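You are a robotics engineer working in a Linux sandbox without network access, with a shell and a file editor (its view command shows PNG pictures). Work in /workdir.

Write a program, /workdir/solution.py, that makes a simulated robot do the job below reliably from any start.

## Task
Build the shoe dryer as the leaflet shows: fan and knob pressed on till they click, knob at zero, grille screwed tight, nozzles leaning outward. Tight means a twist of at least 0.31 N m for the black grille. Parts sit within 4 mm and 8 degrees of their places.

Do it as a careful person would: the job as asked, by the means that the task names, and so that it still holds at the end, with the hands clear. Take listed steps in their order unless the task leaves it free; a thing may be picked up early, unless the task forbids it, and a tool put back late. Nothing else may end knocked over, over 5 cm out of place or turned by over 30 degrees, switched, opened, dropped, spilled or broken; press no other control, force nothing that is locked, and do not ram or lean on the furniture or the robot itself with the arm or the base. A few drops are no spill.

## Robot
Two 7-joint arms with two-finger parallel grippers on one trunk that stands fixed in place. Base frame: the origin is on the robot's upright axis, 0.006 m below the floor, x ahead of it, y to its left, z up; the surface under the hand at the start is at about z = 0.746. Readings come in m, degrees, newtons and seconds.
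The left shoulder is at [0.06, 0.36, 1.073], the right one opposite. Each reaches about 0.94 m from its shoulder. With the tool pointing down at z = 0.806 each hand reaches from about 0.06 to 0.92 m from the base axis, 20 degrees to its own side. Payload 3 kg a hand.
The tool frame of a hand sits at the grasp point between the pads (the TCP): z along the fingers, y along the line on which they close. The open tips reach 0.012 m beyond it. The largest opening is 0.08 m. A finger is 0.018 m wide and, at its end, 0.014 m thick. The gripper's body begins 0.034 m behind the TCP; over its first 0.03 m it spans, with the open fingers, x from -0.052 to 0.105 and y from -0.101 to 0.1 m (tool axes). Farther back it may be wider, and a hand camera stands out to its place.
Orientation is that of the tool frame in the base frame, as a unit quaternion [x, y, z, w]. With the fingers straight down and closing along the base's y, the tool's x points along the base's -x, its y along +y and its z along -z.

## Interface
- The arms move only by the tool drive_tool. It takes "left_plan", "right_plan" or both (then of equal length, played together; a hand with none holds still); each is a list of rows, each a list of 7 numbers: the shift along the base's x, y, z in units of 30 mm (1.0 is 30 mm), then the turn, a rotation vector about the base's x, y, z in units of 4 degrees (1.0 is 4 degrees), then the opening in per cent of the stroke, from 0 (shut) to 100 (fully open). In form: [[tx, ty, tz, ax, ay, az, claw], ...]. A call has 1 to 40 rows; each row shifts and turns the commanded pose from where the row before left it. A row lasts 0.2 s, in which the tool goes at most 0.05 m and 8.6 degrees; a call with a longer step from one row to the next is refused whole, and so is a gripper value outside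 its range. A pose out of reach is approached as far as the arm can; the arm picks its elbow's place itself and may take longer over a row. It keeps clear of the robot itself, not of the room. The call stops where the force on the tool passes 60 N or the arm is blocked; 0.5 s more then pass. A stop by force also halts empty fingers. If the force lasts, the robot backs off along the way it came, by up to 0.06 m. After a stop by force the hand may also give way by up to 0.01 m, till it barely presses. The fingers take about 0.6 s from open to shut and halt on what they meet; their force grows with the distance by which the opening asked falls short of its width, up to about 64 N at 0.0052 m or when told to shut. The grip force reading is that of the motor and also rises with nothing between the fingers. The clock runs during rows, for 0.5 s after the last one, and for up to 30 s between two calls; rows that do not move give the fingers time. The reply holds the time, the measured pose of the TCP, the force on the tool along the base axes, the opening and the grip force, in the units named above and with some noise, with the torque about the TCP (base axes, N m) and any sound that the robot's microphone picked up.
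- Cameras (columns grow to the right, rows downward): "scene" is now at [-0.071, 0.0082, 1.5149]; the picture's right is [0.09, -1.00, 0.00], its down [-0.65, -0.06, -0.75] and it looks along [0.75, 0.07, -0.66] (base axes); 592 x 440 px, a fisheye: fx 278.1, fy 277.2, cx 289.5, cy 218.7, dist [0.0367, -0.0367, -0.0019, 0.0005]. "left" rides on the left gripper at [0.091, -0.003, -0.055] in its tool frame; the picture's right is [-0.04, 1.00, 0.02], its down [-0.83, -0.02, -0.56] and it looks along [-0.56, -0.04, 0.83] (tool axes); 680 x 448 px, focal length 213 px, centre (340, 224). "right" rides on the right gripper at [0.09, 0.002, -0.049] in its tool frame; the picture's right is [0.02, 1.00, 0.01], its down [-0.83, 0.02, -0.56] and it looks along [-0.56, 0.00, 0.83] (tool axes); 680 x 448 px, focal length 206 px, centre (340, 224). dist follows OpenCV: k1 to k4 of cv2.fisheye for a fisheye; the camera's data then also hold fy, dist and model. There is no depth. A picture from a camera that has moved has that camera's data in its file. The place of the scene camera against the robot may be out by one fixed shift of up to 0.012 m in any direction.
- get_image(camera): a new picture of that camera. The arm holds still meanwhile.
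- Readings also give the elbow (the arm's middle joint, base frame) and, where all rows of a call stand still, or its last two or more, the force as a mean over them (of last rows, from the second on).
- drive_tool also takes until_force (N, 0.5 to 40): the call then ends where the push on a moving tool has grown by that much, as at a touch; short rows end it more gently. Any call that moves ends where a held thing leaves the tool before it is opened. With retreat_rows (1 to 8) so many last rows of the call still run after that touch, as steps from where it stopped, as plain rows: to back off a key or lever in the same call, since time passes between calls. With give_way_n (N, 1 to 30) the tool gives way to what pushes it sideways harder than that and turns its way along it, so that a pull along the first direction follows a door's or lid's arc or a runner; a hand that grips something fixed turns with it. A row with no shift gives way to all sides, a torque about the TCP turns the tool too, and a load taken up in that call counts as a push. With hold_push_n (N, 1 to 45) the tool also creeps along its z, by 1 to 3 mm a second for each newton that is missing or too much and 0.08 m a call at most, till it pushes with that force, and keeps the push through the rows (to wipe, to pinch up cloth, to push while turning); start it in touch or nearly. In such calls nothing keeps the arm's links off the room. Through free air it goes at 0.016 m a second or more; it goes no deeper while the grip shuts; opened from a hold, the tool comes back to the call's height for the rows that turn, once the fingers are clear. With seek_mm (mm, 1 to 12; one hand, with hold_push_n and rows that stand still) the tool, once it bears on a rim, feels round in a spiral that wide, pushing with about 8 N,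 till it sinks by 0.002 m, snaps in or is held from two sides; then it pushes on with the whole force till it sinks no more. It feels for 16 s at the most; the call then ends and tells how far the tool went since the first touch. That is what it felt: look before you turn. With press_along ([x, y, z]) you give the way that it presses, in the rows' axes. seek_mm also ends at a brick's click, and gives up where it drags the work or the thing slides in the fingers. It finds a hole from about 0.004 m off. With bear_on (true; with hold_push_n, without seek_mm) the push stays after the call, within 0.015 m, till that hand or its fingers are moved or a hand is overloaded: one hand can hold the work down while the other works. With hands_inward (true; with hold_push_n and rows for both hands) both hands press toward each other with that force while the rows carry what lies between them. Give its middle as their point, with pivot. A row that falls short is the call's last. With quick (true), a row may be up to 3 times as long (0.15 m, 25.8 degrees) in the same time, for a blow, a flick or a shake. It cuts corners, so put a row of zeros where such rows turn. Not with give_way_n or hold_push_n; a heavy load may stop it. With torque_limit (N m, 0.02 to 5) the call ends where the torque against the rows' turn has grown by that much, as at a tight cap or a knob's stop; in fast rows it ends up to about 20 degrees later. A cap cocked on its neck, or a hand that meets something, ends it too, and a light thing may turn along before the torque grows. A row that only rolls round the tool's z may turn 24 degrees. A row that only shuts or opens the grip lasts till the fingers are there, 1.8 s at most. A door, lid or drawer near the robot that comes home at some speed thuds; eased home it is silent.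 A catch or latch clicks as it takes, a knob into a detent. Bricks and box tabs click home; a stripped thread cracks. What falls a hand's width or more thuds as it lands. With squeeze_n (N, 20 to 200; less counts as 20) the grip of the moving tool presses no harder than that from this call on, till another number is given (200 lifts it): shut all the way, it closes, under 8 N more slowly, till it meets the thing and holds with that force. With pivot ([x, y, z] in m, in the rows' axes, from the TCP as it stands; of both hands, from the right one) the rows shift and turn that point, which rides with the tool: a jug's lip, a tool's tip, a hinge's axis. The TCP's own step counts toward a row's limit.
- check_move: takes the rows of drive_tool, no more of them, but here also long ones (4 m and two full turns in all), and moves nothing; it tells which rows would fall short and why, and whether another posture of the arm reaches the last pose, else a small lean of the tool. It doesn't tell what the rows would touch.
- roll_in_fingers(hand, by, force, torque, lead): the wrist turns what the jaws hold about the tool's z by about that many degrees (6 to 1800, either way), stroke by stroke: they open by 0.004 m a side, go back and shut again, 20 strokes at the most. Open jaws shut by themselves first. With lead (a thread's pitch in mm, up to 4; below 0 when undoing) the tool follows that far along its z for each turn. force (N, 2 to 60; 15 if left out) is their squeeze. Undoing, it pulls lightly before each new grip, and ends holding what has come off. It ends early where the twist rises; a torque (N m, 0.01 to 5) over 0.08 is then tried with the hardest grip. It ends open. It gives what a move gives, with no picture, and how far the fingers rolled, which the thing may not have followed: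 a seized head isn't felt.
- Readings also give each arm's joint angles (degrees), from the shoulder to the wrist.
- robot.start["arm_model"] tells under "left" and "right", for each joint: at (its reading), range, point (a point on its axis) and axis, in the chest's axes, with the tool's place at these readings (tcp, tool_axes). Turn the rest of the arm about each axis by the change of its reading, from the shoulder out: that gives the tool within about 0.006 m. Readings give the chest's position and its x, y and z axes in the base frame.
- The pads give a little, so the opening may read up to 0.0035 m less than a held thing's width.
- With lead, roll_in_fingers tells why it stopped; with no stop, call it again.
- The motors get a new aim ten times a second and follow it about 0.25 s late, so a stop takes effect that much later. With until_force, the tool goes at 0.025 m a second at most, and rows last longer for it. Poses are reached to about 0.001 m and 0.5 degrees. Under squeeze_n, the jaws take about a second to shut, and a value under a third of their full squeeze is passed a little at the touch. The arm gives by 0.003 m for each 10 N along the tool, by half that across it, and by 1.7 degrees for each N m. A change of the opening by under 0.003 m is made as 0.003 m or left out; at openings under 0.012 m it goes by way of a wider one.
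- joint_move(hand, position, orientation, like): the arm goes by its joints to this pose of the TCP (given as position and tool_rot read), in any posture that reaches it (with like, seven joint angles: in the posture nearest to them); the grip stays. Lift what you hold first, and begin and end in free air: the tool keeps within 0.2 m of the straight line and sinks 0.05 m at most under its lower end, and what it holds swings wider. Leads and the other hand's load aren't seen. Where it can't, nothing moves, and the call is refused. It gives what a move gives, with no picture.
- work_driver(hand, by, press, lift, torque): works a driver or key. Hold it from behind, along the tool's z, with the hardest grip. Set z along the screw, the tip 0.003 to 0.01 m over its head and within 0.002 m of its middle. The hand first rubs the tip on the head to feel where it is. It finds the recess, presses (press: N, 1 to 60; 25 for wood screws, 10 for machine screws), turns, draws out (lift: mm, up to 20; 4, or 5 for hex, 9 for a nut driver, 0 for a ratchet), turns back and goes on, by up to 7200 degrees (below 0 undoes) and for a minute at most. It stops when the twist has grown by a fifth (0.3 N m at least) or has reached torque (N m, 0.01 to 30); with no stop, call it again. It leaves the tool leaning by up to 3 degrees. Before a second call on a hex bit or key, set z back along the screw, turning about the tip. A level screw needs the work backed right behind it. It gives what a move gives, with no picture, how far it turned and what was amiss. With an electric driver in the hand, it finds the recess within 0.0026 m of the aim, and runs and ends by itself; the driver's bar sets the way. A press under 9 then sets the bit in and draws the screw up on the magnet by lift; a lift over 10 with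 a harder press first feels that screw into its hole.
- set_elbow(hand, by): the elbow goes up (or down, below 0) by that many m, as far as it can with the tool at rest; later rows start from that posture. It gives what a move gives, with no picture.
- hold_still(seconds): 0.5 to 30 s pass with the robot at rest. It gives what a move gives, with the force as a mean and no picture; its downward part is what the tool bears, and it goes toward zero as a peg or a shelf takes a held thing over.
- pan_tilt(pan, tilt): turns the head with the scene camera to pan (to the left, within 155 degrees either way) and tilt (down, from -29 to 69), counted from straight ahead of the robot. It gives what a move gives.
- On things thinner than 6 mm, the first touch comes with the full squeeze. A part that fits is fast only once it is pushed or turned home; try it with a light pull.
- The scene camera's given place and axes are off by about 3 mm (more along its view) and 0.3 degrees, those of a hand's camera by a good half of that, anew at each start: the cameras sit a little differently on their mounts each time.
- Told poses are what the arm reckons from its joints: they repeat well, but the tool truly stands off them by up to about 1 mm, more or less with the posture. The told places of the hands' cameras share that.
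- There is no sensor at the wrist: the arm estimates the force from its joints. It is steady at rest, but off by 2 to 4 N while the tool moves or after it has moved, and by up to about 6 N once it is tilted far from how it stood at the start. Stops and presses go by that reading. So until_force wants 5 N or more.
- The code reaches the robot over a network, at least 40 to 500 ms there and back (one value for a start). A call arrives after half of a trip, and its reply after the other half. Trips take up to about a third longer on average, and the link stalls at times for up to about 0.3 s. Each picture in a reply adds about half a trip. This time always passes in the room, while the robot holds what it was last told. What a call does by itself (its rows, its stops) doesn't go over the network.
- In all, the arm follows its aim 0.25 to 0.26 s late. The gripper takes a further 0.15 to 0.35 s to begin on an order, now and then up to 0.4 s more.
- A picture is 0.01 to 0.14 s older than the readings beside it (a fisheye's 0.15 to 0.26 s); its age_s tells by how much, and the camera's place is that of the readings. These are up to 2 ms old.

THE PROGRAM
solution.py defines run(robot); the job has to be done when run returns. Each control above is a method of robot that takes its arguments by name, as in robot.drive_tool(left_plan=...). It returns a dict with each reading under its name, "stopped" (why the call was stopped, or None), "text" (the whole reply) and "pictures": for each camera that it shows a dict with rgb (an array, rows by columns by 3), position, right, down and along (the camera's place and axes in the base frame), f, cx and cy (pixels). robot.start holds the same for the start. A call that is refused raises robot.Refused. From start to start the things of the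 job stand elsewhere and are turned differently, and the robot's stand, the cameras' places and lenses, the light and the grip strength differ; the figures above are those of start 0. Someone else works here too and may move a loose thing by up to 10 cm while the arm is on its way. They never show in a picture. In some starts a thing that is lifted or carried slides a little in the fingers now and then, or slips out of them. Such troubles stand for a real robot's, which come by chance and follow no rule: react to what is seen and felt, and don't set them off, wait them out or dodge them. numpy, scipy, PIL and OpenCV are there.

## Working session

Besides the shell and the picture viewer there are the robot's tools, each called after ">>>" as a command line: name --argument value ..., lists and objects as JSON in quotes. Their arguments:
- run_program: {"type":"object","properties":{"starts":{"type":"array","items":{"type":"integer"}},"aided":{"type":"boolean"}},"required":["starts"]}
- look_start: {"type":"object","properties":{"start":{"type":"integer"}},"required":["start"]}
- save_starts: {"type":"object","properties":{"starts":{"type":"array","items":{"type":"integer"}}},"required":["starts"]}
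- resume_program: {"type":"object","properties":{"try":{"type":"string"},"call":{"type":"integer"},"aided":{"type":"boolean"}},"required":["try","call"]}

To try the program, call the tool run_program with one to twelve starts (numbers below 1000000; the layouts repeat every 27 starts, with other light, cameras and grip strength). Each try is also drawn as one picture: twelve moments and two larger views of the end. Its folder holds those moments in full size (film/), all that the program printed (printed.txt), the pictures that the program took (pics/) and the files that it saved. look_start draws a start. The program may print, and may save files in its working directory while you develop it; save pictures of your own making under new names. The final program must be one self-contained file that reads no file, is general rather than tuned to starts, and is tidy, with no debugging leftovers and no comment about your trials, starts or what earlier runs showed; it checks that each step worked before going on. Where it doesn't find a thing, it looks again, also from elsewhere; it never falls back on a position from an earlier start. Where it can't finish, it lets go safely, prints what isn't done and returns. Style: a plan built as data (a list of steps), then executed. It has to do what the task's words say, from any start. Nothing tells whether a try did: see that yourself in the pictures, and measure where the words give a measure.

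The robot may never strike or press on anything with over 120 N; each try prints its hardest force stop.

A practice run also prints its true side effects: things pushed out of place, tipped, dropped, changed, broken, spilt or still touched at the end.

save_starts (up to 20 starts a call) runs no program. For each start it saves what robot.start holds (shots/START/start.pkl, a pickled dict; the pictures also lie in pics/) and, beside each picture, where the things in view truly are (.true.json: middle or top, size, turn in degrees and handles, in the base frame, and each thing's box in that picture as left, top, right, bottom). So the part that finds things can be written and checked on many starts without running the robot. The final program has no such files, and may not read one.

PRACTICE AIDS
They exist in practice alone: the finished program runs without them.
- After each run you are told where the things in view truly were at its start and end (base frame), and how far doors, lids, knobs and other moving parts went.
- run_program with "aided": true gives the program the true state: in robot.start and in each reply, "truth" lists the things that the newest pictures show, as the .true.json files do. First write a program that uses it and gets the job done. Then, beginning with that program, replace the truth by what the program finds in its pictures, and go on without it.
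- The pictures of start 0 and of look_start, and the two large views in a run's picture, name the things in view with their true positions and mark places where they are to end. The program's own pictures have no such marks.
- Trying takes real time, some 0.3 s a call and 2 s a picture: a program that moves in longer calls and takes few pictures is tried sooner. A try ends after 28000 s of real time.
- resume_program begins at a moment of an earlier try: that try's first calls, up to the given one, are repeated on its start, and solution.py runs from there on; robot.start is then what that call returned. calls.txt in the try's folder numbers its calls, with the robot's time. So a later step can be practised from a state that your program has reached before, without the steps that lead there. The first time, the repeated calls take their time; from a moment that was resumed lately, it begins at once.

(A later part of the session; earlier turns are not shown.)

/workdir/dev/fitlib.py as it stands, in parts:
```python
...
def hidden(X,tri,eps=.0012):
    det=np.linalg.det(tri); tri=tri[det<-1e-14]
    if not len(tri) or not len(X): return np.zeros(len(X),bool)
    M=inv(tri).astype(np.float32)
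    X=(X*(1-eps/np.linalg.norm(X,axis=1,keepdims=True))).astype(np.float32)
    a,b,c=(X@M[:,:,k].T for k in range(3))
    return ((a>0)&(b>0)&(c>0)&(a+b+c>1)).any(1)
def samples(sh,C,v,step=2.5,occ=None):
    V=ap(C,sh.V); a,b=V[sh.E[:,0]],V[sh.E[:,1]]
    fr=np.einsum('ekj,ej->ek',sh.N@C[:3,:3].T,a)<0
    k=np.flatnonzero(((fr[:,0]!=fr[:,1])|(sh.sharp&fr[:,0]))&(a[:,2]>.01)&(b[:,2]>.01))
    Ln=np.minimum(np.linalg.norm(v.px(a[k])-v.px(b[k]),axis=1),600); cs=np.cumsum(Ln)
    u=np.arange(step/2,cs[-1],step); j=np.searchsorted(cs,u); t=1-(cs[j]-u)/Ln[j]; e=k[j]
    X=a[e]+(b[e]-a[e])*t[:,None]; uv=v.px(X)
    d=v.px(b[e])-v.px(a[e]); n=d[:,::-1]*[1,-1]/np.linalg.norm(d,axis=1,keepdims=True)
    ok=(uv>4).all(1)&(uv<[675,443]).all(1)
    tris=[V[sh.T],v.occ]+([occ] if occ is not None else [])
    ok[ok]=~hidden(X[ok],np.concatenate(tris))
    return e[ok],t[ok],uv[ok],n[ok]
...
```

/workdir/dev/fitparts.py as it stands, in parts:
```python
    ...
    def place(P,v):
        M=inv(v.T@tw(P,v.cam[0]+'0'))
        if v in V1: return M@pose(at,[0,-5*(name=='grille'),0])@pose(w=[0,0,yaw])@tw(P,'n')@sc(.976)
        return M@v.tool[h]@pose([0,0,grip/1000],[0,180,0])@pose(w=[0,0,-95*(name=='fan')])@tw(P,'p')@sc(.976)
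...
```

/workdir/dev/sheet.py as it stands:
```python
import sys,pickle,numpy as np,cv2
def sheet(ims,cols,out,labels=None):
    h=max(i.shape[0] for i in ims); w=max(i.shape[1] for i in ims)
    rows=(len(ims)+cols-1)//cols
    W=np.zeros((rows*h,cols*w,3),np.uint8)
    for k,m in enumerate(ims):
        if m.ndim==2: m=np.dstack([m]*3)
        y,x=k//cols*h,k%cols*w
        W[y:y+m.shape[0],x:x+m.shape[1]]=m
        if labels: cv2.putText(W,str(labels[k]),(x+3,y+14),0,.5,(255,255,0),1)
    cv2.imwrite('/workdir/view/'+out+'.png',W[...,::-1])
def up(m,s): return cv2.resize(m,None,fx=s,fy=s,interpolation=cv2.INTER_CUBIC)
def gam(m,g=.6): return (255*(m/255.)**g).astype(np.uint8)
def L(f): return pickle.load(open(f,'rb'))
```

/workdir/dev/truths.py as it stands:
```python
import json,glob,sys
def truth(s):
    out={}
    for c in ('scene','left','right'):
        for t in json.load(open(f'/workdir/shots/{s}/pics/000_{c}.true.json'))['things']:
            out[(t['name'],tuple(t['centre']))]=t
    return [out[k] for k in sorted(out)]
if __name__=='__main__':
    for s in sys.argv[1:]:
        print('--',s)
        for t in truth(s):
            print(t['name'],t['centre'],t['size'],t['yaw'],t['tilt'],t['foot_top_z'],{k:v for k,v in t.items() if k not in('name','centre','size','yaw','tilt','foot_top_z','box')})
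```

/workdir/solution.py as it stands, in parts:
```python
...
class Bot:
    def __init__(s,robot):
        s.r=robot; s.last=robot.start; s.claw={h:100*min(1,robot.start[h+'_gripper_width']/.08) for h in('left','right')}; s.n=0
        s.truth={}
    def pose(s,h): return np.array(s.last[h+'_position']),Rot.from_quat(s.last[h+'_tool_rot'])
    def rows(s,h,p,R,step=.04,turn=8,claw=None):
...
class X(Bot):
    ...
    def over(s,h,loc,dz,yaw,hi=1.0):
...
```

View /workdir/view/a.png

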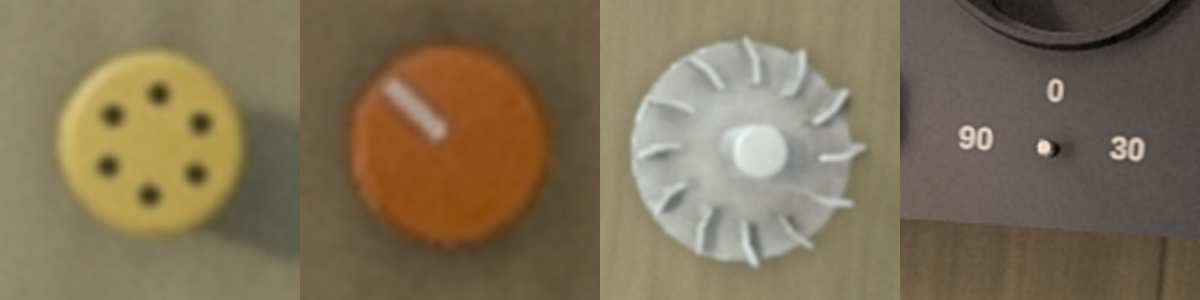

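View /workdir/view/b.png

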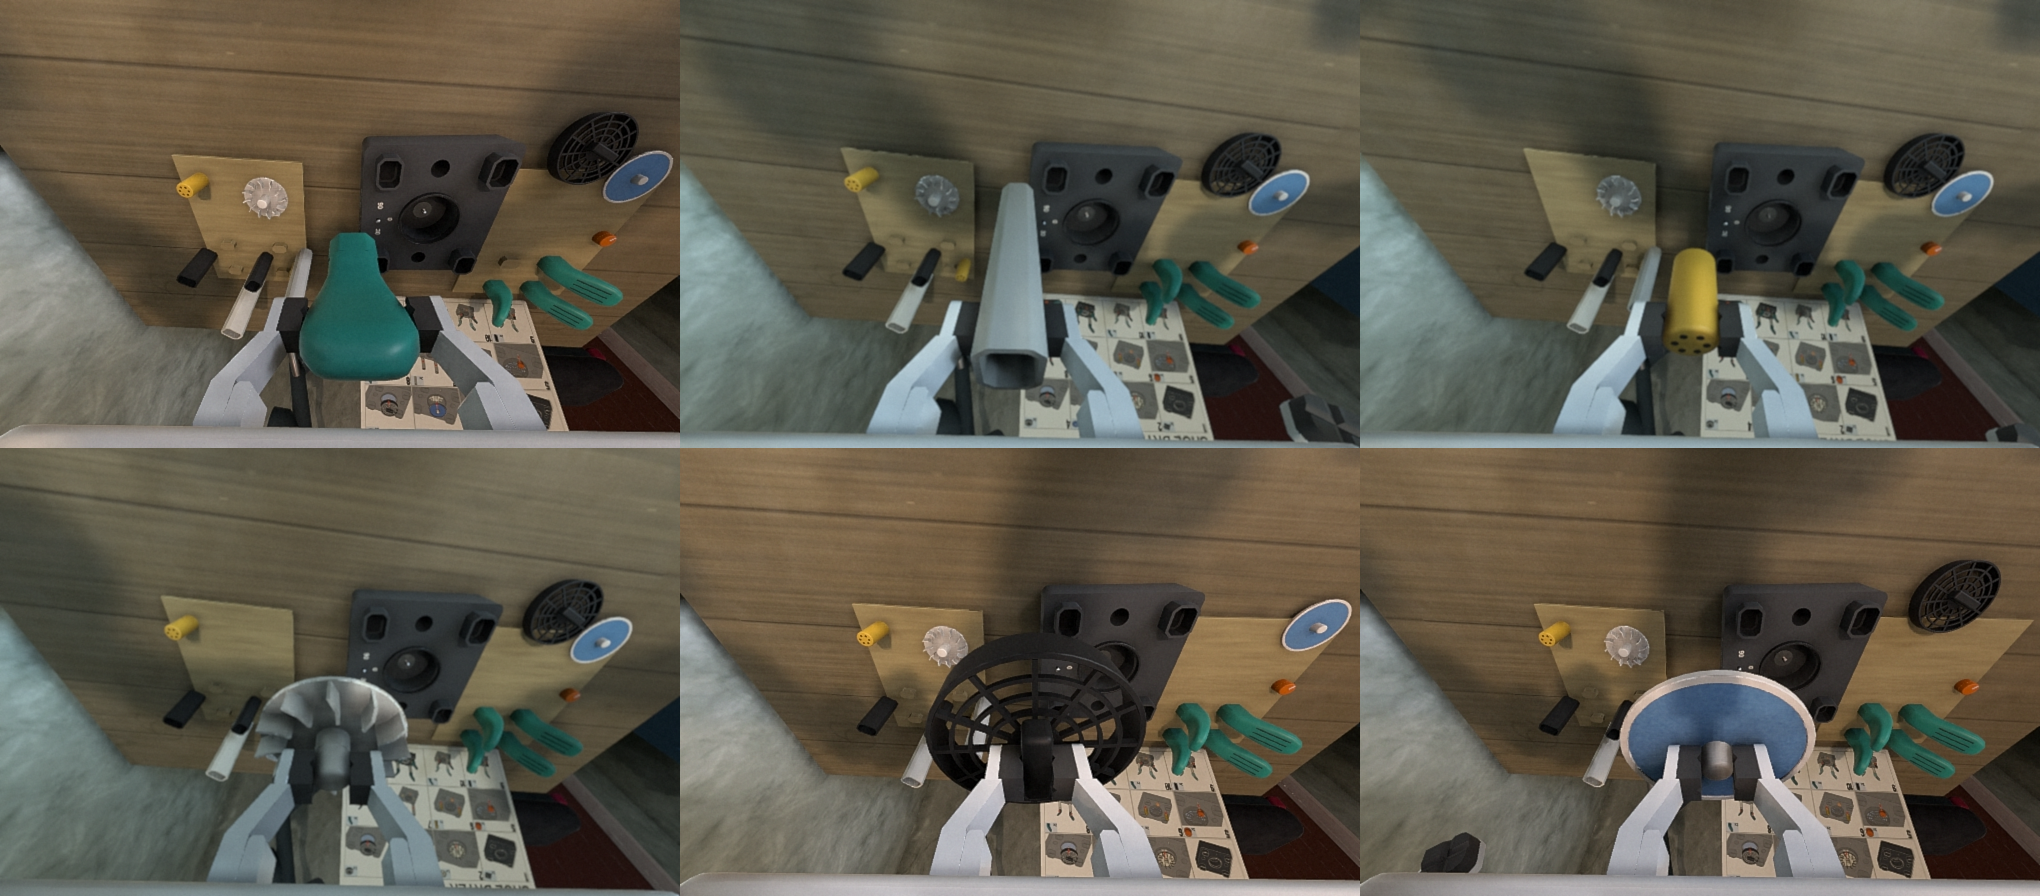

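```bash
mkdir -p /workdir/src; cd /workdir/src; cat > p1.py <<'E'
"""Builds the shoe dryer of the leaflet.

Every thing is found by fitting its shape to the pictures of the hand cameras. For each step of PLAN a grip is
chosen that suits both where the part lies and where it goes, if need be by way of the table or the other hand.
Lengths are in mm, angles in degrees, and poses are 4 x 4 matrices in the robot's base frame.
"""
from dataclasses import dataclass
from functools import cached_property
from itertools import product

import cv2
import numpy as np
from numpy.linalg import inv, norm
from scipy.spatial import ConvexHull, cKDTree
from scipy.spatial.transform import Rotation


# ------------------------------------------------------------------------------------------------------ the plan

@dataclass(frozen=True)
class Step:
    name: str
    kind: str
    seat: tuple           # the middle of the part's underside on the dryer's base, whose dial is at -y
    depth: float          # how far the part slides in before it sits
    turns: tuple          # the turns on the base that are all as the leaflet shows
    finish: str = "rest"  # rest, click or screw
    onto: str = None      # the step whose part carries this one, where that is not the base


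ANY_TURN = tuple(range(0, 360, 15))
PLAN = [
    Step("fan", "fan", (0, 0, 30.4), 8, ANY_TURN, "click"),
    Step("filter", "filter", (0, 0, 60), 9.3, ANY_TURN),
    Step("grille", "grille", (0, 0, 61), 8.3, ANY_TURN, "screw"),
    Step("knob", "knob", (0, -83, 60.5), 6.5, (0,), "click"),
    Step("first cartridge", "cartridge", (-86, 0, 26), 34, ANY_TURN),
    Step("second cartridge", "cartridge", (86, 0, 26), 34, ANY_TURN),
    Step("first long duct", "long duct", (-86, 76, 60), 22, (0, 180)),
    Step("second long duct", "long duct", (86, 76, 60), 22, (0, 180)),
    Step("first high nozzle", "nozzle", (86, 76, 180), 20, (0,), onto="second long duct"),
    Step("second high nozzle", "nozzle", (-86, 76, 180), 20, (180,), onto="first long duct"),
    Step("first short duct", "short duct", (-86, -76, 60), 22, (0, 180)),
    Step("second short duct", "short duct", (86, -76, 60), 22, (0, 180)),
    Step("first low nozzle", "nozzle", (86, -76, 120), 20, (0,), onto="second short duct"),
    Step("second low nozzle", "nozzle", (-86, -76, 120), 20, (180,), onto="first short duct"),
]


class Setback(Exception):
    """Something did not go as planned: the step has to look again and start over."""


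# ------------------------------------------------------------------------------------------------------ geometry

RANDOM = np.random.default_rng(0)


def frame(change):
    """Poses from rows of three shifts and a rotation vector."""
    change = np.asarray(change, float)
    pose = np.tile(np.eye(4), change.shape[:-1] + (1, 1))
    turned = Rotation.from_rotvec(change[..., 3:].reshape(-1, 3), degrees=True).as_matrix()
    pose[..., :3, :3] = turned.reshape(change.shape[:-1] + (3, 3))
    pose[..., :3, 3] = change[..., :3]
    return pose


def shift(x=0, y=0, z=0):
    return frame(np.stack(np.broadcast_arrays(x, y, z, 0, 0, 0), -1))


def turn(x=0, y=0, z=0):
    return frame(np.stack(np.broadcast_arrays(0, 0, 0, x, y, z), -1))


def moved(pose, points):
    return points @ np.swapaxes(pose[..., :3, :3], -1, -2) + pose[..., None, :3, 3]


def way(start, end):
    """The shift and the rotation vector, in base axes, that lead from one pose to another."""
    turned = Rotation.from_matrix(end[..., :3, :3] @ np.swapaxes(start[..., :3, :3], -1, -2))
    return np.concatenate([(end - start)[..., :3, 3], turned.as_rotvec(degrees=True)], -1)


def angle(a, b):
    return np.degrees(np.arccos(np.clip((a * b).sum(-1), -1, 1)))


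def lattice(*axes):
    return np.stack(np.meshgrid(*axes, indexing="ij"), -1).reshape(-1, len(axes)).astype(float)


def circle(radius, z, count=32):
    around = np.arange(count) * 2 * np.pi / count
    radius *= 1 + (np.pi / count) ** 2 / 3
    return np.stack([radius * np.cos(around), radius * np.sin(around), np.full(count, z)], 1)


def octagon(a, b, cut, z):
    half = np.array([(a, b - cut, z), (a - cut, b, z), (cut - a, b, z), (-a, b - cut, z)])
    return np.concatenate([half, half * (-1, -1, 1)])


def oblong(x0, x1, y0, y1, z):
    return np.array([(x1, y1, z), (x0, y1, z), (x0, y0, z), (x1, y0, z)], float)


def rounded(a, b, radius, z):
    ring = np.tile(circle(radius, z, 36), (2, 1))
    middles = oblong(radius - a, a - radius, radius - b, b - radius, 0)
    return np.concatenate([ring[9 * k:9 * k + 10] + middle for k, middle in enumerate(middles)])


def loft(rings, closed=True):
    """The triangles of a skin over rings of equally many points."""
    rings = np.array(rings, float)
    after = np.roll(rings, -1, 1)
    faces = [np.stack(corners, 2).reshape(-1, 3, 3)
             for corners in ((rings[:-1], after[:-1], after[1:]), (rings[:-1], after[1:], rings[1:]))]
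    return np.concatenate(faces + ([patch(rings[0, ::-1]), patch(rings[-1])] if closed else []))


def patch(ring):
    return np.stack(np.broadcast_arrays(ring[0], ring[1:-1], ring[2:]), 1)


def lathe(profile, count=32, closed=True):
    return loft([circle(radius, z, count) for radius, z in profile], closed)


def tube(outer, inner, z0, z1):
    return loft([octagon(*size, z) for size, z in ((inner, z1), (inner, z0), (outer, z0), (outer, z1), (inner, z1))],
                closed=False)


def block(x0, x1, y0, y1, z0, z1):
    return loft([oblong(x0, x1, y0, y1, z) for z in (z0, z1)])


def scatter(faces, density):
    """Points strewn over triangles, so many to the square mm."""
    area = norm(np.cross(faces[:, 1] - faces[:, 0], faces[:, 2] - faces[:, 0]), axis=1) / 2
    chosen = RANDOM.choice(len(faces), int(area.sum() * density), p=area / area.sum())
    return np.einsum("nk,nkj->nj", RANDOM.dirichlet((1, 1, 1), len(chosen)), faces[chosen])


# ---------------------------------------------------------------------------------------------------- the things

def base_faces():
    body = [rounded(120, 110, 12, 3), rounded(120, 110, 12, 60), circle(43, 60, 40), circle(43, 26, 40)]
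    socket = tube((23, 18, 8), (19.4, 14.4, 6), 60, 82)
    return [loft(body), patch(circle(16, 30, 20)), lathe([(3, 60), (3, 67)], 12) + (0, -83, 0),
            lathe([(49.3, 60), (49.3, 69.3), (46.5, 69.3), (46.5, 60)], 40, closed=False),
            *(socket + (x, y, 0) for x, y in product((-86, 86), (-76, 76))),
            *(patch(circle(13.4, 60, 24)) + (x, 0, 0) for x in (-86, 86))]


def leaflet_faces():
    return [loft([[(x, -96, 0), (x, 96, 0), (x, 93, 265)] for x in (-210, 210)])]


def fan_faces():
    blade = loft([[(39, 4.3, z), (26.6, -1, z), (26.6, -2.6, z), (39, 2.7, z)] for z in (2, 14)])
    return [lathe([(40, 0), (40, 2), (9, 2), (9, 27)]), *(moved(turn(z=a), blade) for a in range(0, 360, 30))]


def filter_faces():
    return [lathe([(45.6, 0), (45.6, 4)], 40), patch(circle(42, 4, 40)), lathe([(8, 4), (8, 15)], 20)]


def grille_faces():
    hoops = [lathe([(a, z), (b, z), (b, 21), (a, 21), (a, z)], 36, closed=False)
             for a, b, z in ((50.4, 53, 0), (40, 42, 19), (31, 33, 19), (22, 24, 19))]
    spokes = [moved(turn(z=a), block(13, 51, -1.2, 1.2, 19, 21)) for a in range(0, 360, 30)]
    return [lathe([(14, 19), (14, 21)], 20), block(-21, 21, -6.2, 6.2, 21, 34), *hoops, *spokes]


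def knob_faces():
    return [lathe([(14, 0), (14, 16), (13, 17)]), patch(oblong(-1.1, 1.1, 2, 12.5, 17))]


def cartridge_faces():
    return [lathe([(11.8, 0), (12.8, 1), (12.8, 49), (11.8, 50)])]


def duct_faces(length):
    return [tube((19, 14, 6.2), (16, 11, 4.4), 0, length)]


def nozzle_faces():
    sections = [(-0.4, 22, 0, 22.9, 17.6), (0.9, 33, 6, 20.2, 17.8), (4.4, 43.9, 14, 17.3, 18.8),
                (10.6, 55.7, 24, 13.2, 21.2), (19.7, 68.6, 32, 11.2, 22.9), (29.7, 81.5, 36, 9.3, 23),
                (39.2, 92.1, 38, 7, 21.3), (44.4, 98.6, 40, 6, 15.9), (45.9, 101.9, 40, 3, 10.5)]
    ring = circle(1, 0, 20).round(9)
    ring = np.sign(ring) * abs(ring / ring.max()) ** 0.51
    mouth, collar = (19.4, 14.4, 6), (22.5, 17.5, 7.8)
    return [loft([octagon(*mouth, 19.5), octagon(*mouth, 0), octagon(*collar, 0), octagon(*collar, 22)]),
            loft([moved(shift(x, 0, z) @ turn(y=lean), ring * (a, b, 0)) for x, z, lean, a, b in sections])]


@dataclass(frozen=True)
class Kind:
    """A thing at its nominal size."""
    colour: str
    faces: list
    rests: tuple = ((0, 0, 0),)  # rotation vectors of the ways in which it lies on a table
    alike: tuple = ()            # rotation vectors that leave its outline much the same
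    marks: tuple = ()            # light and dark points that tell those turns apart


UPRIGHT, OVERTURNED = (0, 0, 0), (180, 0, 0)
LABELS = (lattice((-3, -1, 1, 3), (-2, 0, 2), 0)[:, None] + [(0, -63, 60), (-27, -81, 60), (27, -81, 60)]).reshape(-1, 3)
POINTER = lattice(0, range(4, 12), 17)


def spun(*angles):
    return tuple((0, 0, a) for a in angles)


KINDS = {
    "base": Kind("grey", base_faces(), alike=spun(90, 180, 270), marks=(LABELS, LABELS * (1, -1, 1))),
    "leaflet": Kind("white", leaflet_faces()),
    "long duct": Kind("white", duct_faces(140), (UPRIGHT, (90, 0, 0), (0, 90, 0)), spun(45, 90, 135)),
    "nozzle": Kind("teal", nozzle_faces(), (UPRIGHT, UPRIGHT, (0, -131, 0), (0, 103, 0), (90, 0, 0), (-90, 0, 0))),
    "grille": Kind("black", grille_faces(), (UPRIGHT, OVERTURNED), spun(30, 60, 90, 120, 150)),
    "short duct": Kind("black", duct_faces(80), (UPRIGHT, (90, 0, 0), (0, 90, 0)), spun(45, 90, 135)),
    "fan": Kind("white", fan_faces()),
    "filter": Kind("blue", filter_faces()),
    "cartridge": Kind("yellow", cartridge_faces(), (UPRIGHT, (90, 0, 0)), (OVERTURNED,), (circle(2, 50), circle(7, 50))),
    "knob": Kind("orange", knob_faces(), (UPRIGHT, (90, 0, 0)), spun(*range(10, 360, 10)), (POINTER, POINTER * (1, -1, 1))),
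}


class Shape:
    """A kind of thing at the size of this kit, with its edges and points on and around it."""

    def __init__(self, name, scale):
        self.name, self.kind, self.scale = name, KINDS[name], scale
        self.faces = np.concatenate(self.kind.faces) * scale
        normals = np.cross(self.faces[:, 1] - self.faces[:, 0], self.faces[:, 2] - self.faces[:, 0])
        normals /= norm(normals, axis=1, keepdims=True) + 1e-12
        sides = {}
        for face, normal in zip(self.faces.round(4).tolist(), normals):
            for k in range(3):
                sides.setdefault(tuple(sorted((tuple(face[k]), tuple(face[k - 1])))), []).append(normal)
        flanks = np.array([(pair[0], pair[-1]) for pair in sides.values()])
        flat = np.where([len(pair) > 1 for pair in sides.values()], flanks.prod(1).sum(1), 0)
        bent = flat < 0.9999
        self.edges, self.flanks, self.sharp = np.array(list(sides))[bent], flanks[bent], flat[bent] < 0.8
        hull = ConvexHull(self.faces.reshape(-1, 3))
        self.corners = hull.points[hull.vertices]
        self.middle = (hull.min_bound + hull.max_bound) / 2
        self.radius = norm(self.corners - self.middle, axis=1).max()
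        self.skin = scatter(self.faces, min(1.0, 60 / self.radius))
        rim = max(5.0, self.radius / 10)
        near = RANDOM.uniform(hull.min_bound - 2 * rim, hull.max_bound + 2 * rim, (2000, 3))
        outside = (near @ hull.equations[:, :3].T + hull.equations[:, 3]).max(1)
        self.halo = near[abs(outside - 1.2 * rim) < 0.6 * rim][:90]
        self.core = self.middle + 0.92 * (self.skin[:70] - self.middle)

    def about_middle(self, change):
        return shift(*self.middle) @ change @ shift(*-self.middle)


@dataclass(eq=False)
class Thing:
    shape: Shape
    pose: np.ndarray

    @property
    def middle(self):
        return moved(self.pose, self.shape.middle)[0]

    @property
    def foot(self):
        return moved(self.pose, self.shape.corners)[:, 2].min()
E
cat > p2.py <<'E'


# -------------------------------------------------------------------------------------------------------- vision

HANDS = ("left", "right")


def tool_pose(reading, hand):
    turned = Rotation.from_quat(reading[hand + "_tool_rot"]).as_rotvec(degrees=True)
    return frame([*np.multiply(reading[hand + "_position"], 1000), *turned])


def gripper_faces(opening):
    """The fingers and the gripper's body in the tool frame, a little oversize: what they hide from a camera."""
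    finger = loft([oblong(-13, 13, 8, 29, -38), oblong(-12, 12, 12, 28, -20), oblong(-11, 11, 4, 18, -8),
                   oblong(-11, 11, -1, 18, -7), oblong(-11, 11, -1, 16, 14)]) + (0, opening / 2, 0)
    return np.concatenate([finger, finger * (-1, -1, 1), block(-21, 21, -102, 102, -70, -33)])


def ramp(value, start, end):
    return np.clip((value - start) / (end - start), 0, 1)


class View:
    """A picture of a hand camera. mounts holds for each camera how it truly sits against its told place."""

    def __init__(self, hand, picture, reading, mounts):
        self.hand, self.mounts, self.rgb = hand, mounts, np.asarray(picture["rgb"])
        axes = Rotation.from_matrix(np.transpose([picture[key] for key in ("right", "down", "along")]))
        self.told = frame([*np.multiply(picture["position"], 1000), *axes.as_rotvec(degrees=True)])
        self.focus, self.centre = picture["f"], np.array([picture["cx"], picture["cy"]]) - 0.5
        self.light = cv2.GaussianBlur((self.rgb.astype(np.float32) / 255) ** 2.2, (0, 0), 0.6)
        self.tool, self.opening = tool_pose(reading, hand), reading[hand + "_gripper_width"] * 1000
        self.grippers = np.concatenate([moved(tool_pose(reading, h), gripper_faces(reading[h + "_gripper_width"] * 1000))
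                                        for h in HANDS])

    @property
    def inward(self):
        """From the base frame to the camera's."""
        return inv(self.told @ self.mounts[self.hand])

    def pixel(self, points):
        return self.centre + self.focus * points[..., :2] / np.maximum(points[..., 2:], 0.1)

    def shows(self, points):
        return (abs(self.pixel(points) - self.centre) < self.centre - 4).all(-1) & (points[..., 2] > 15)

    def sample(self, image, points):
        column, row = np.moveaxis(np.clip(self.pixel(points) + 0.5, 0, 2 * self.centre).astype(int), -1, 0)
        return image[row, column]

    def visible(self, points, things):
        """Which of these points in the camera's frame neither the things nor the grippers hide."""
        seen = self.shows(points)
        if seen.any():
            faces = moved(self.inward, np.concatenate([self.grippers] + [moved(t.pose, t.shape.faces) for t in things]))
            spots, corners = self.pixel(points[seen]), self.pixel(faces)
            faces = faces[((corners.max(1) >= spots.min(0)) & (corners.min(1) <= spots.max(0))).all(1)]
            cones = inv(faces[np.linalg.det(faces) < -1e-3]).astype(np.float32)
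            rays = (points[seen] * (1 - 1.2 / norm(points[seen], axis=1, keepdims=True))).astype(np.float32)
            a, b, c = (rays @ cones[:, :, k].T for k in range(3))
            seen[seen] = ~((a > 0) & (b > 0) & (c > 0) & (a + b + c > 1)).any(1)
        return seen

    def covered(self, things):
        """The pixels that these things and the grippers take up."""
        mask = np.zeros(self.rgb.shape[:2], np.uint8)
        inward = self.inward
        for points in [*moved(inward, self.grippers), *(moved(inward @ t.pose, t.shape.corners) for t in things)]:
            if (points[:, 2] > 5).sum() > 2:
                cv2.fillConvexPoly(mask, cv2.convexHull(self.pixel(points[points[:, 2] > 5]).round().astype(np.int32)), 1)
        return cv2.dilate(mask, np.ones((3, 3))) > 0

    @cached_property
    def colours(self):
        """How well each pixel has each colour, with the fingers as white and the wood as the measure of brightness."""
        image = np.log(cv2.GaussianBlur(self.rgb.astype(np.float32), (0, 0), 0.8) + 6)
        fingers = lattice(9, np.outer((-1, 1), self.opening / 2 + np.arange(17, 23)).ravel(), range(-28, -16))
        white = np.median(self.sample(image, moved(self.inward @ self.tool, fingers)), 0)
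        red, green, blue = np.moveaxis(image - white, -1, 0)
        warm = red - blue
        wood = warm >= min(0.25, np.percentile(warm, 80))
        tint = np.median(warm[wood])
        dark, pale = red - np.median(red[wood]), blue - np.median(blue[wood])
        plain = ramp(warm, 0.8 * tint + 0.02, 0.45 * tint + 0.02) * ramp(green - red, 0.25, 0.12)
        return {"teal": ramp(green - red, 0.15, 0.35) * ramp(blue - green - 0.5 * (green - red), 0.05, -0.05),
                "blue": ramp(blue - green, 0.08, 0.18) * ramp(blue - red, 0.2, 0.35),
                "orange": ramp(red - green - 0.1 * (green - blue), 0.28, 0.45),
                "yellow": ramp(warm - tint, 0.25, 0.55) * ramp(red - green - 0.1 * (green - blue), 0.45, 0.3),
                "white": plain * ramp(pale, -0.3, 0.05),
                "grey": plain * ramp(dark, -0.1, -0.35),
                "black": ramp(dark - 0.3 * plain, -0.6, -1.0) * ramp(green - red, 0.3, 0.15)}


class Outline:
    """Points along the visible edges of a thing, and the edges that the picture has across each of them."""

    def __init__(self, thing, view, others, reach):
        shape, self.view = thing.shape, view
        pose = view.inward @ thing.pose
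        ends = moved(pose, shape.edges)
        facing = np.einsum("ekj,ej->ek", shape.flanks @ pose[:3, :3].T, ends[:, 0]) < 0
        ends = ends[((facing[:, 0] != facing[:, 1]) | (shape.sharp & facing[:, 0])) & (ends[..., 2] > 15).all(1)]
        runs = view.pixel(ends[:, 1]) - view.pixel(ends[:, 0])
        lengths = np.clip(norm(runs, axis=1), 1e-9, 600)
        self.spacing = max(2.5, lengths.sum() / 1500)
        marks = np.arange(1, lengths.sum() - 1, self.spacing)
        edge = np.searchsorted(np.cumsum(lengths), marks)
        left = ((np.cumsum(lengths)[edge] - marks) / lengths[edge])[:, None]
        points = ends[edge, 0] * left + ends[edge, 1] * (1 - left)
        seen = view.visible(points, [thing, *others])
        self.points, along = points[seen], runs[edge[seen]]
        if not len(self.points):
            return
        along /= norm(along, axis=1, keepdims=True)
        across = along[:, ::-1] * (1, -1)
        depth = self.points[:, 2:]
        self.slope = np.hstack([across, -(across * self.points[:, :2]).sum(1, keepdims=True) / depth]) * view.focus / depth
        self.reach = int(np.clip(reach * view.focus / np.median(depth) + 3, 4, 40))
        steps = np.arange(-self.reach - 1, self.reach + 1.1, 0.5)
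        lines = view.pixel(self.points)[:, None] + across[:, None] * steps[:, None]
        strips = [cv2.remap(view.light, (lines + k * along[:, None]).astype(np.float32), None, cv2.INTER_CUBIC,
                            borderMode=cv2.BORDER_REPLICATE) for k in (-1, 0, 1)]
        light = sum(strips) / 3
        rise = norm(light[:, 2:] - light[:, :-2], axis=2)
        before, here, after = rise[:, :-2], rise[:, 1:-1], rise[:, 2:]
        peak = (here >= before) & (here > after)
        askew = norm(strips[2] - strips[0], axis=2)[:, 2:-2] / 2
        contrast = (here - askew) / (abs(light[:, 2:-2]).mean(2) + 0.004) ** 0.7
        self.strength = peak * np.sqrt(ramp(contrast, 0.03, 0.25))
        self.offset = steps[2:-2] + peak * 0.25 * (after - before) / np.maximum(2 * here - before - after, 1e-9)

    def motion(self, anchor):
        """Pixels that each point goes across its edge for each mm and degree of a change in the frame anchor."""
        to_anchor = inv(self.view.inward @ anchor)
        slope = self.slope @ to_anchor[:3, :3].T
        return np.hstack([slope, np.radians(np.cross(moved(to_anchor, self.points), slope))])

    def pull(self, expected, blur):
        """For each point, the weight of the picture's edges near the expected offset and their mean offset."""
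        weights = self.strength * np.exp(-0.5 * ((self.offset - expected[:, None]) / blur) ** 2)
        total = weights.sum(1) + 1e-9
        return total / (total + 0.3), (weights * self.offset).sum(1) / total

    def merit(self, expected, blur):
        """How much edge each column of expected offsets meets."""
        kernel = np.exp(-0.5 * (np.arange(-12, 13) / 2 / blur) ** 2)[None]
        response = np.minimum(cv2.filter2D(self.strength, -1, kernel, borderType=cv2.BORDER_CONSTANT), 1)
        response[:, [0, -1]] = 0
        index = np.clip(2 * (expected + self.reach) + 0.5, 0, response.shape[1] - 1).astype(int)
        return np.take_along_axis(response, index, 1).sum(0)


def outlines(thing, views, others, reach):
    found = [Outline(thing, view, others, reach) for view in views]
    return [outline for outline in found if len(outline.points) > 8]


def best_guess(lines, motions, spread):
    """The change within the spread that puts the outlines on the most edge, by a search that narrows down."""
    guesses, count = np.zeros((1, 6)), sum(map(len, motions))
    for width, brood, blur in ((1, 1500, 1.6), (0.4, 40, 1.3), (0.2, 30, 1), (0.08, 30, 0.7)):
        guesses = np.concatenate([guesses, np.repeat(guesses, brood, 0)])
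        guesses[len(guesses) // (brood + 1):] += RANDOM.normal(0, width * spread, (len(guesses) // (brood + 1) * brood, 6))
        merit = sum(line.merit(motion @ guesses.T, blur) for line, motion in zip(lines, motions)) / count
        guesses = guesses[np.argsort(0.002 * ((guesses / spread) ** 2).sum(1) - merit)[:12]]
    return guesses[0]


def least_squares(lines, motions, change, spread, prior, blurs):
    for blur in blurs:
        weights, offsets = np.hstack([line.pull(motion @ change, blur) for line, motion in zip(lines, motions)])
        rows = np.concatenate(motions)
        change = np.linalg.solve(rows.T * weights @ rows + np.diag(spread ** -2.0),
                                 rows.T @ (weights * offsets) + prior / spread ** 2)
    return change


def fit(thing, views, others, spread, anchor=None, search=True):
    """The thing with its edges laid on the pictures'. spread: how far it may be off, in the frame anchor."""
    anchor = shift(*thing.middle) if anchor is None else anchor
    spread, total = np.maximum(spread, 1e-3), np.zeros(6)
    fitted = Thing(thing.shape, thing.pose)
    for wide in (search, False):
        reach = 2.5 * (spread[:3].max() + np.radians(spread[3:].max()) * thing.shape.radius / 2)
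        lines = outlines(fitted, views, others, reach if wide else 1)
        if not lines:
            break
        motions = [line.motion(anchor) for line in lines]
        change = best_guess(lines, motions, spread) if wide else np.zeros(6)
        change = least_squares(lines, motions, change, spread, -total, (1.2, 1, 0.8, 0.6, 0.5, 0.5))
        fitted.pose = anchor @ frame(change) @ inv(anchor) @ fitted.pose
        total += change
    return fitted


def likeness(thing, views, others):
    """From 0 to 1, how well the pictures show the edges and the colour of the thing; None where it is hidden."""
    lines = outlines(thing, views, others, 0)
    if not lines:
        return None
    edges = np.concatenate([(line.strength * np.exp(-line.offset ** 2)).max(1) for line in lines])
    colour = [[0.5]]
    for view in (line.view for line in lines):
        points = moved(view.inward @ thing.pose, thing.shape.skin[:400])
        colour.append(view.sample(view.colours[thing.shape.kind.colour], points[view.visible(points, [thing, *others])]))
    return edges.mean() * ramp(np.concatenate(colour).mean(), 0.05, 0.5)


def marking(thing, views, others):
    """How clearly the light and the dark marks of the thing are where they belong; 0 where they are hidden."""
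    total = 0
    for view in views if thing.shape.kind.marks else ():
        pose = view.inward @ thing.pose
        points = moved(pose, np.array(thing.shape.kind.marks) * thing.shape.scale)
        seen = view.visible(points.reshape(-1, 3), [thing, *others]).reshape(2, -1)
        if seen.mean(1).min() > 0.5:
            light, dark = (view.sample(view.light[..., 1], p[s]).mean() + 1e-4 for p, s in zip(points, seen))
            squarely = max(0, -pose[:3, 2] @ points[0, 0] / norm(points[0, 0]) - 0.2)
            total += (np.log(light / dark) - 0.08) * squarely * min(1, (250 / points[0, 0, 2]) ** 2)
    return total


def calibrate(base, views, others):
    """The base with its true size and pose. Corrects the mounts of the cameras so that all views agree on it."""
    spread = np.array([3, 3, 3, 0.05, 0.05, 1, 0.03] + [2, 2, 3, 0.25, 0.25, 0.25] * 2)
    mounts = views[0].mounts
    for blurs in ((2.5, 2.5, 2, 2, 1.5, 1.5), (1.5, 1.2, 1, 1, 0.8, 0.8), (0.7, 0.6, 0.5, 0.5)):
        lines, motions = outlines(base, views, others, 5), []
        for line in lines:
            motion = np.zeros((len(line.points), 19))
            motion[:, :6] = line.motion(base.pose)
            motion[:, 6] = (motion[:, :3] * moved(inv(line.view.inward @ base.pose), line.points)).sum(1)
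            first = 7 + 6 * HANDS.index(line.view.hand)
            motion[:, first:first + 6] = -line.motion(inv(line.view.inward))
            motions.append(motion)
        level = np.degrees(np.cross((0, 0, 1), base.pose[2, :3]))
        prior = np.concatenate([np.zeros(3), level, [0], *(way(mounts[hand], np.eye(4)) for hand in HANDS)])
        change = least_squares(lines, motions, np.zeros(19), spread, prior, blurs)
        base = Thing(Shape("base", base.shape.scale * (1 + change[6])), base.pose @ frame(change[:6]))
        for hand, correction in zip(HANDS, change[7:].reshape(2, 6)):
            mounts[hand] = mounts[hand] @ frame(correction)
    return base


def sightings(shape, views, known, area, levels, tumbled=False):
    """Poses over the area and on one of the levels at which all views show the shape's colour, the best first."""
    evidence = []
    for view in views:
        colour, same = view.colours[shape.kind.colour], {shape.kind.colour, shape.kind.colour.replace("black", "grey")}
        weight = np.where(view.covered(known), colour, 1) * ~view.covered([t for t in known if t.shape.kind.colour in same])
        weight[[0, -1]] = weight[:, [0, -1]] = 0
        evidence.append(np.dstack([colour * weight, weight]))

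    def filled(points):
        total = sum(view.sample(image, moved(view.inward, points.reshape(-1, 3))) for view, image in zip(views, evidence))
        return ((total[:, 0] / (total[:, 1] + 0.5)) ** 3).reshape(points.shape[:-1])

    def dropped(poses, level):
        poses[:, 2, 3] = level - (poses[:, 2, :3] @ shape.corners.T).min(1)
        return poses, filled(moved(poses, shape.core)).mean(1) - filled(moved(poses, shape.halo)).mean(1)

    count, kept, brood = 1200, 16, 14
    seeds = lattice(*(np.arange(low, high, 7) for low, high in area), min(levels) + np.array([15, 40, 75]))
    chance = filled(seeds) ** 2 + 1e-12
    seeds = seeds[RANDOM.choice(len(seeds), count, p=chance / chance.sum())]
    rests = RANDOM.normal(0, 90, (count, 3)) if tumbled else RANDOM.choice(shape.kind.rests, count)
    poses = shift(*seeds.T) @ turn(z=RANDOM.uniform(0, 360, count)) @ turn(*rests.T) @ shift(*-shape.middle)
    level = RANDOM.choice(levels, count)
    poses, merit = dropped(poses, level)
    best = np.argsort(-merit)[:kept]
    poses, level = poses[best], np.repeat(level[best], brood)
    for width in (1, 1, 0.7, 0.5, 0.35, 0.25, 0.15):
        spread = width * np.array([shape.radius / 7, shape.radius / 7, 0, 20 * tumbled, 20 * tumbled, 25])
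        changes = RANDOM.normal(0, spread, (kept, brood, 6))
        changes[:, 0] = 0
        middles = shift(*moved(poses, shape.middle[None]).T).swapaxes(0, 1)
        poses, merit = dropped((middles @ frame(changes) @ inv(middles) @ poses[:, None]).reshape(-1, 4, 4), level)
        best = merit.reshape(kept, brood).argmax(1) + brood * np.arange(kept)
        poses, merit = poses[best], merit[best]
    found = []
    for k in np.argsort(-merit):
        body = moved(poses[k], shape.core)
        if merit[k] > max(0.03, 0.4 * merit.max()) and all(
                cKDTree(moved(t.pose, shape.skin[:1500])).query(body)[0].mean() > shape.radius / 12 for t in found):
            found.append(Thing(shape, poses[k]))
    return found


def recognise(guess, views, others, spread):
    """The best fit near a guess, of all the turns in which the thing looks alike, and its likeness."""
    shape = guess.shape
    views = sorted((v for v in views if v.shows(moved(v.inward, guess.middle))[0]),
                   key=lambda v: norm(v.told[:3, 3] - guess.middle))[:5]
    others = [t for t in others if norm(t.middle - guess.middle) < t.shape.radius + shape.radius + 120]
    thing = fit(guess, views, others, spread)
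    twins = [Thing(shape, thing.pose @ shape.about_middle(turn(*vector))) for vector in (UPRIGHT, *shape.kind.alike)]
    if shape.kind.marks:
        twins = [max(twins, key=lambda twin: marking(twin, views, others))]
    fits = [fit(twin, views, others, spread) for twin in twins]
    return max(((likeness(t, views, others) or 0, t) for t in fits), key=lambda pair: pair[0])
E
cat > ../dev/build.sh <<'E'
#!/bin/sh
cd /workdir; cat src/p[0-9].py > dev/main.py
if [ "$1" = final ]; then cp dev/main.py solution.py; elif [ -n "$1" ]; then cat dev/main.py dev/hook.py > solution.py; [ "$1" != hook ] && cat dev/$1.py >> solution.py; fi; true
E
chmod +x ../dev/build.sh; ../dev/build.sh; cd ../dev
cat > util.py <<'E'
import os; os.environ['OMP_NUM_THREADS']='1'; os.environ['OPENBLAS_NUM_THREADS']='1'
import sys,glob,time,pickle
from main import *
from sheet import sheet,L,gam,up
from truths import truth
np.set_printoptions(suppress=True,linewidth=170,precision=2)
def load(f,mounts):
    p=L(f); v=View(f.split('_')[-1][:-4],p,p['state'],mounts); v.truth=p['truth']; v.name=f.split('/')[-1][:-4]; return v
def draw(v,things,z=1,crop=None,size=300,others=None):
    lo=np.zeros(2,int); m=gam(v.rgb,.7)
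    if crop is not None:
        uv=v.pixel(moved(v.inward@crop.pose,crop.shape.corners)); lo=np.clip(uv.min(0)-12,0,[650,420]).astype(int); hi=np.clip(uv.max(0)+12,lo+20,[680,448]).astype(int)
        m=m[lo[1]:hi[1],lo[0]:hi[0]]; z=size/max(hi-lo)
    m=cv2.resize(m,None,fx=z,fy=z,interpolation=cv2.INTER_CUBIC)
    for t in things:
        o=Outline(t,v,[x for x in (others or things) if x is not t],0)
        for q in (v.pixel(o.points)-lo+.5)*z-.5: cv2.circle(m,tuple(np.round(q).astype(int).tolist()),0 if z<2.5 else 1,(255,0,0),-1)
    return m
def tname(n):
    return {'long duct':'long white','short duct':'short black','nozzle':'teal nozzle'}.get(n,n)
def err(t,T):
    c=[x for x in T if tname(t.shape.name) in x['name']]
    if not c: return 'no truth'
    x=min(c,key=lambda x:norm(np.array(x['centre'])*1000-t.middle))
    yaw=np.degrees(np.arctan2(t.pose[1,0],t.pose[0,0])); per={'fan':30,'filter':1e-3,'cartridge':1e-3,'grille':180,'long duct':180,'short duct':180}.get(t.shape.name,360)
    return t.middle-np.array(x['centre'])*1000,round((yaw-x['yaw']+per/2)%per-per/2,1),round(float(angle(t.pose[:3,2],np.array([0,0,1]))),1),x['tilt']
E
cat > t2.py <<'E'
from util import *
ims=[]
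pal={'teal':(0,255,160),'blue':(0,0,255),'orange':(255,0,0),'yellow':(255,255,0),'white':(255,255,255),'grey':(70,70,70),'black':(150,0,150)}
for s,n in [(2,'A_right'),(4,'A_right'),(5,'O_left'),(8,'A_right'),(9,'B_right'),(12,'A_right'),(12,'A_left'),(16,'A_left'),(23,'B_right'),(24,'D_right')]:
    v=load(f'../runs/012_start{s}/{n}.pkl',{h:np.eye(4) for h in HANDS})
    ims+=[up(v.rgb,.7),up(np.clip(sum(v.colours[k][...,None]*np.array(c) for k,c in pal.items()),0,255).astype(np.uint8),.7)]
sheet(ims,4,'a')
E
python t2.py
```

```text
(no output)
```

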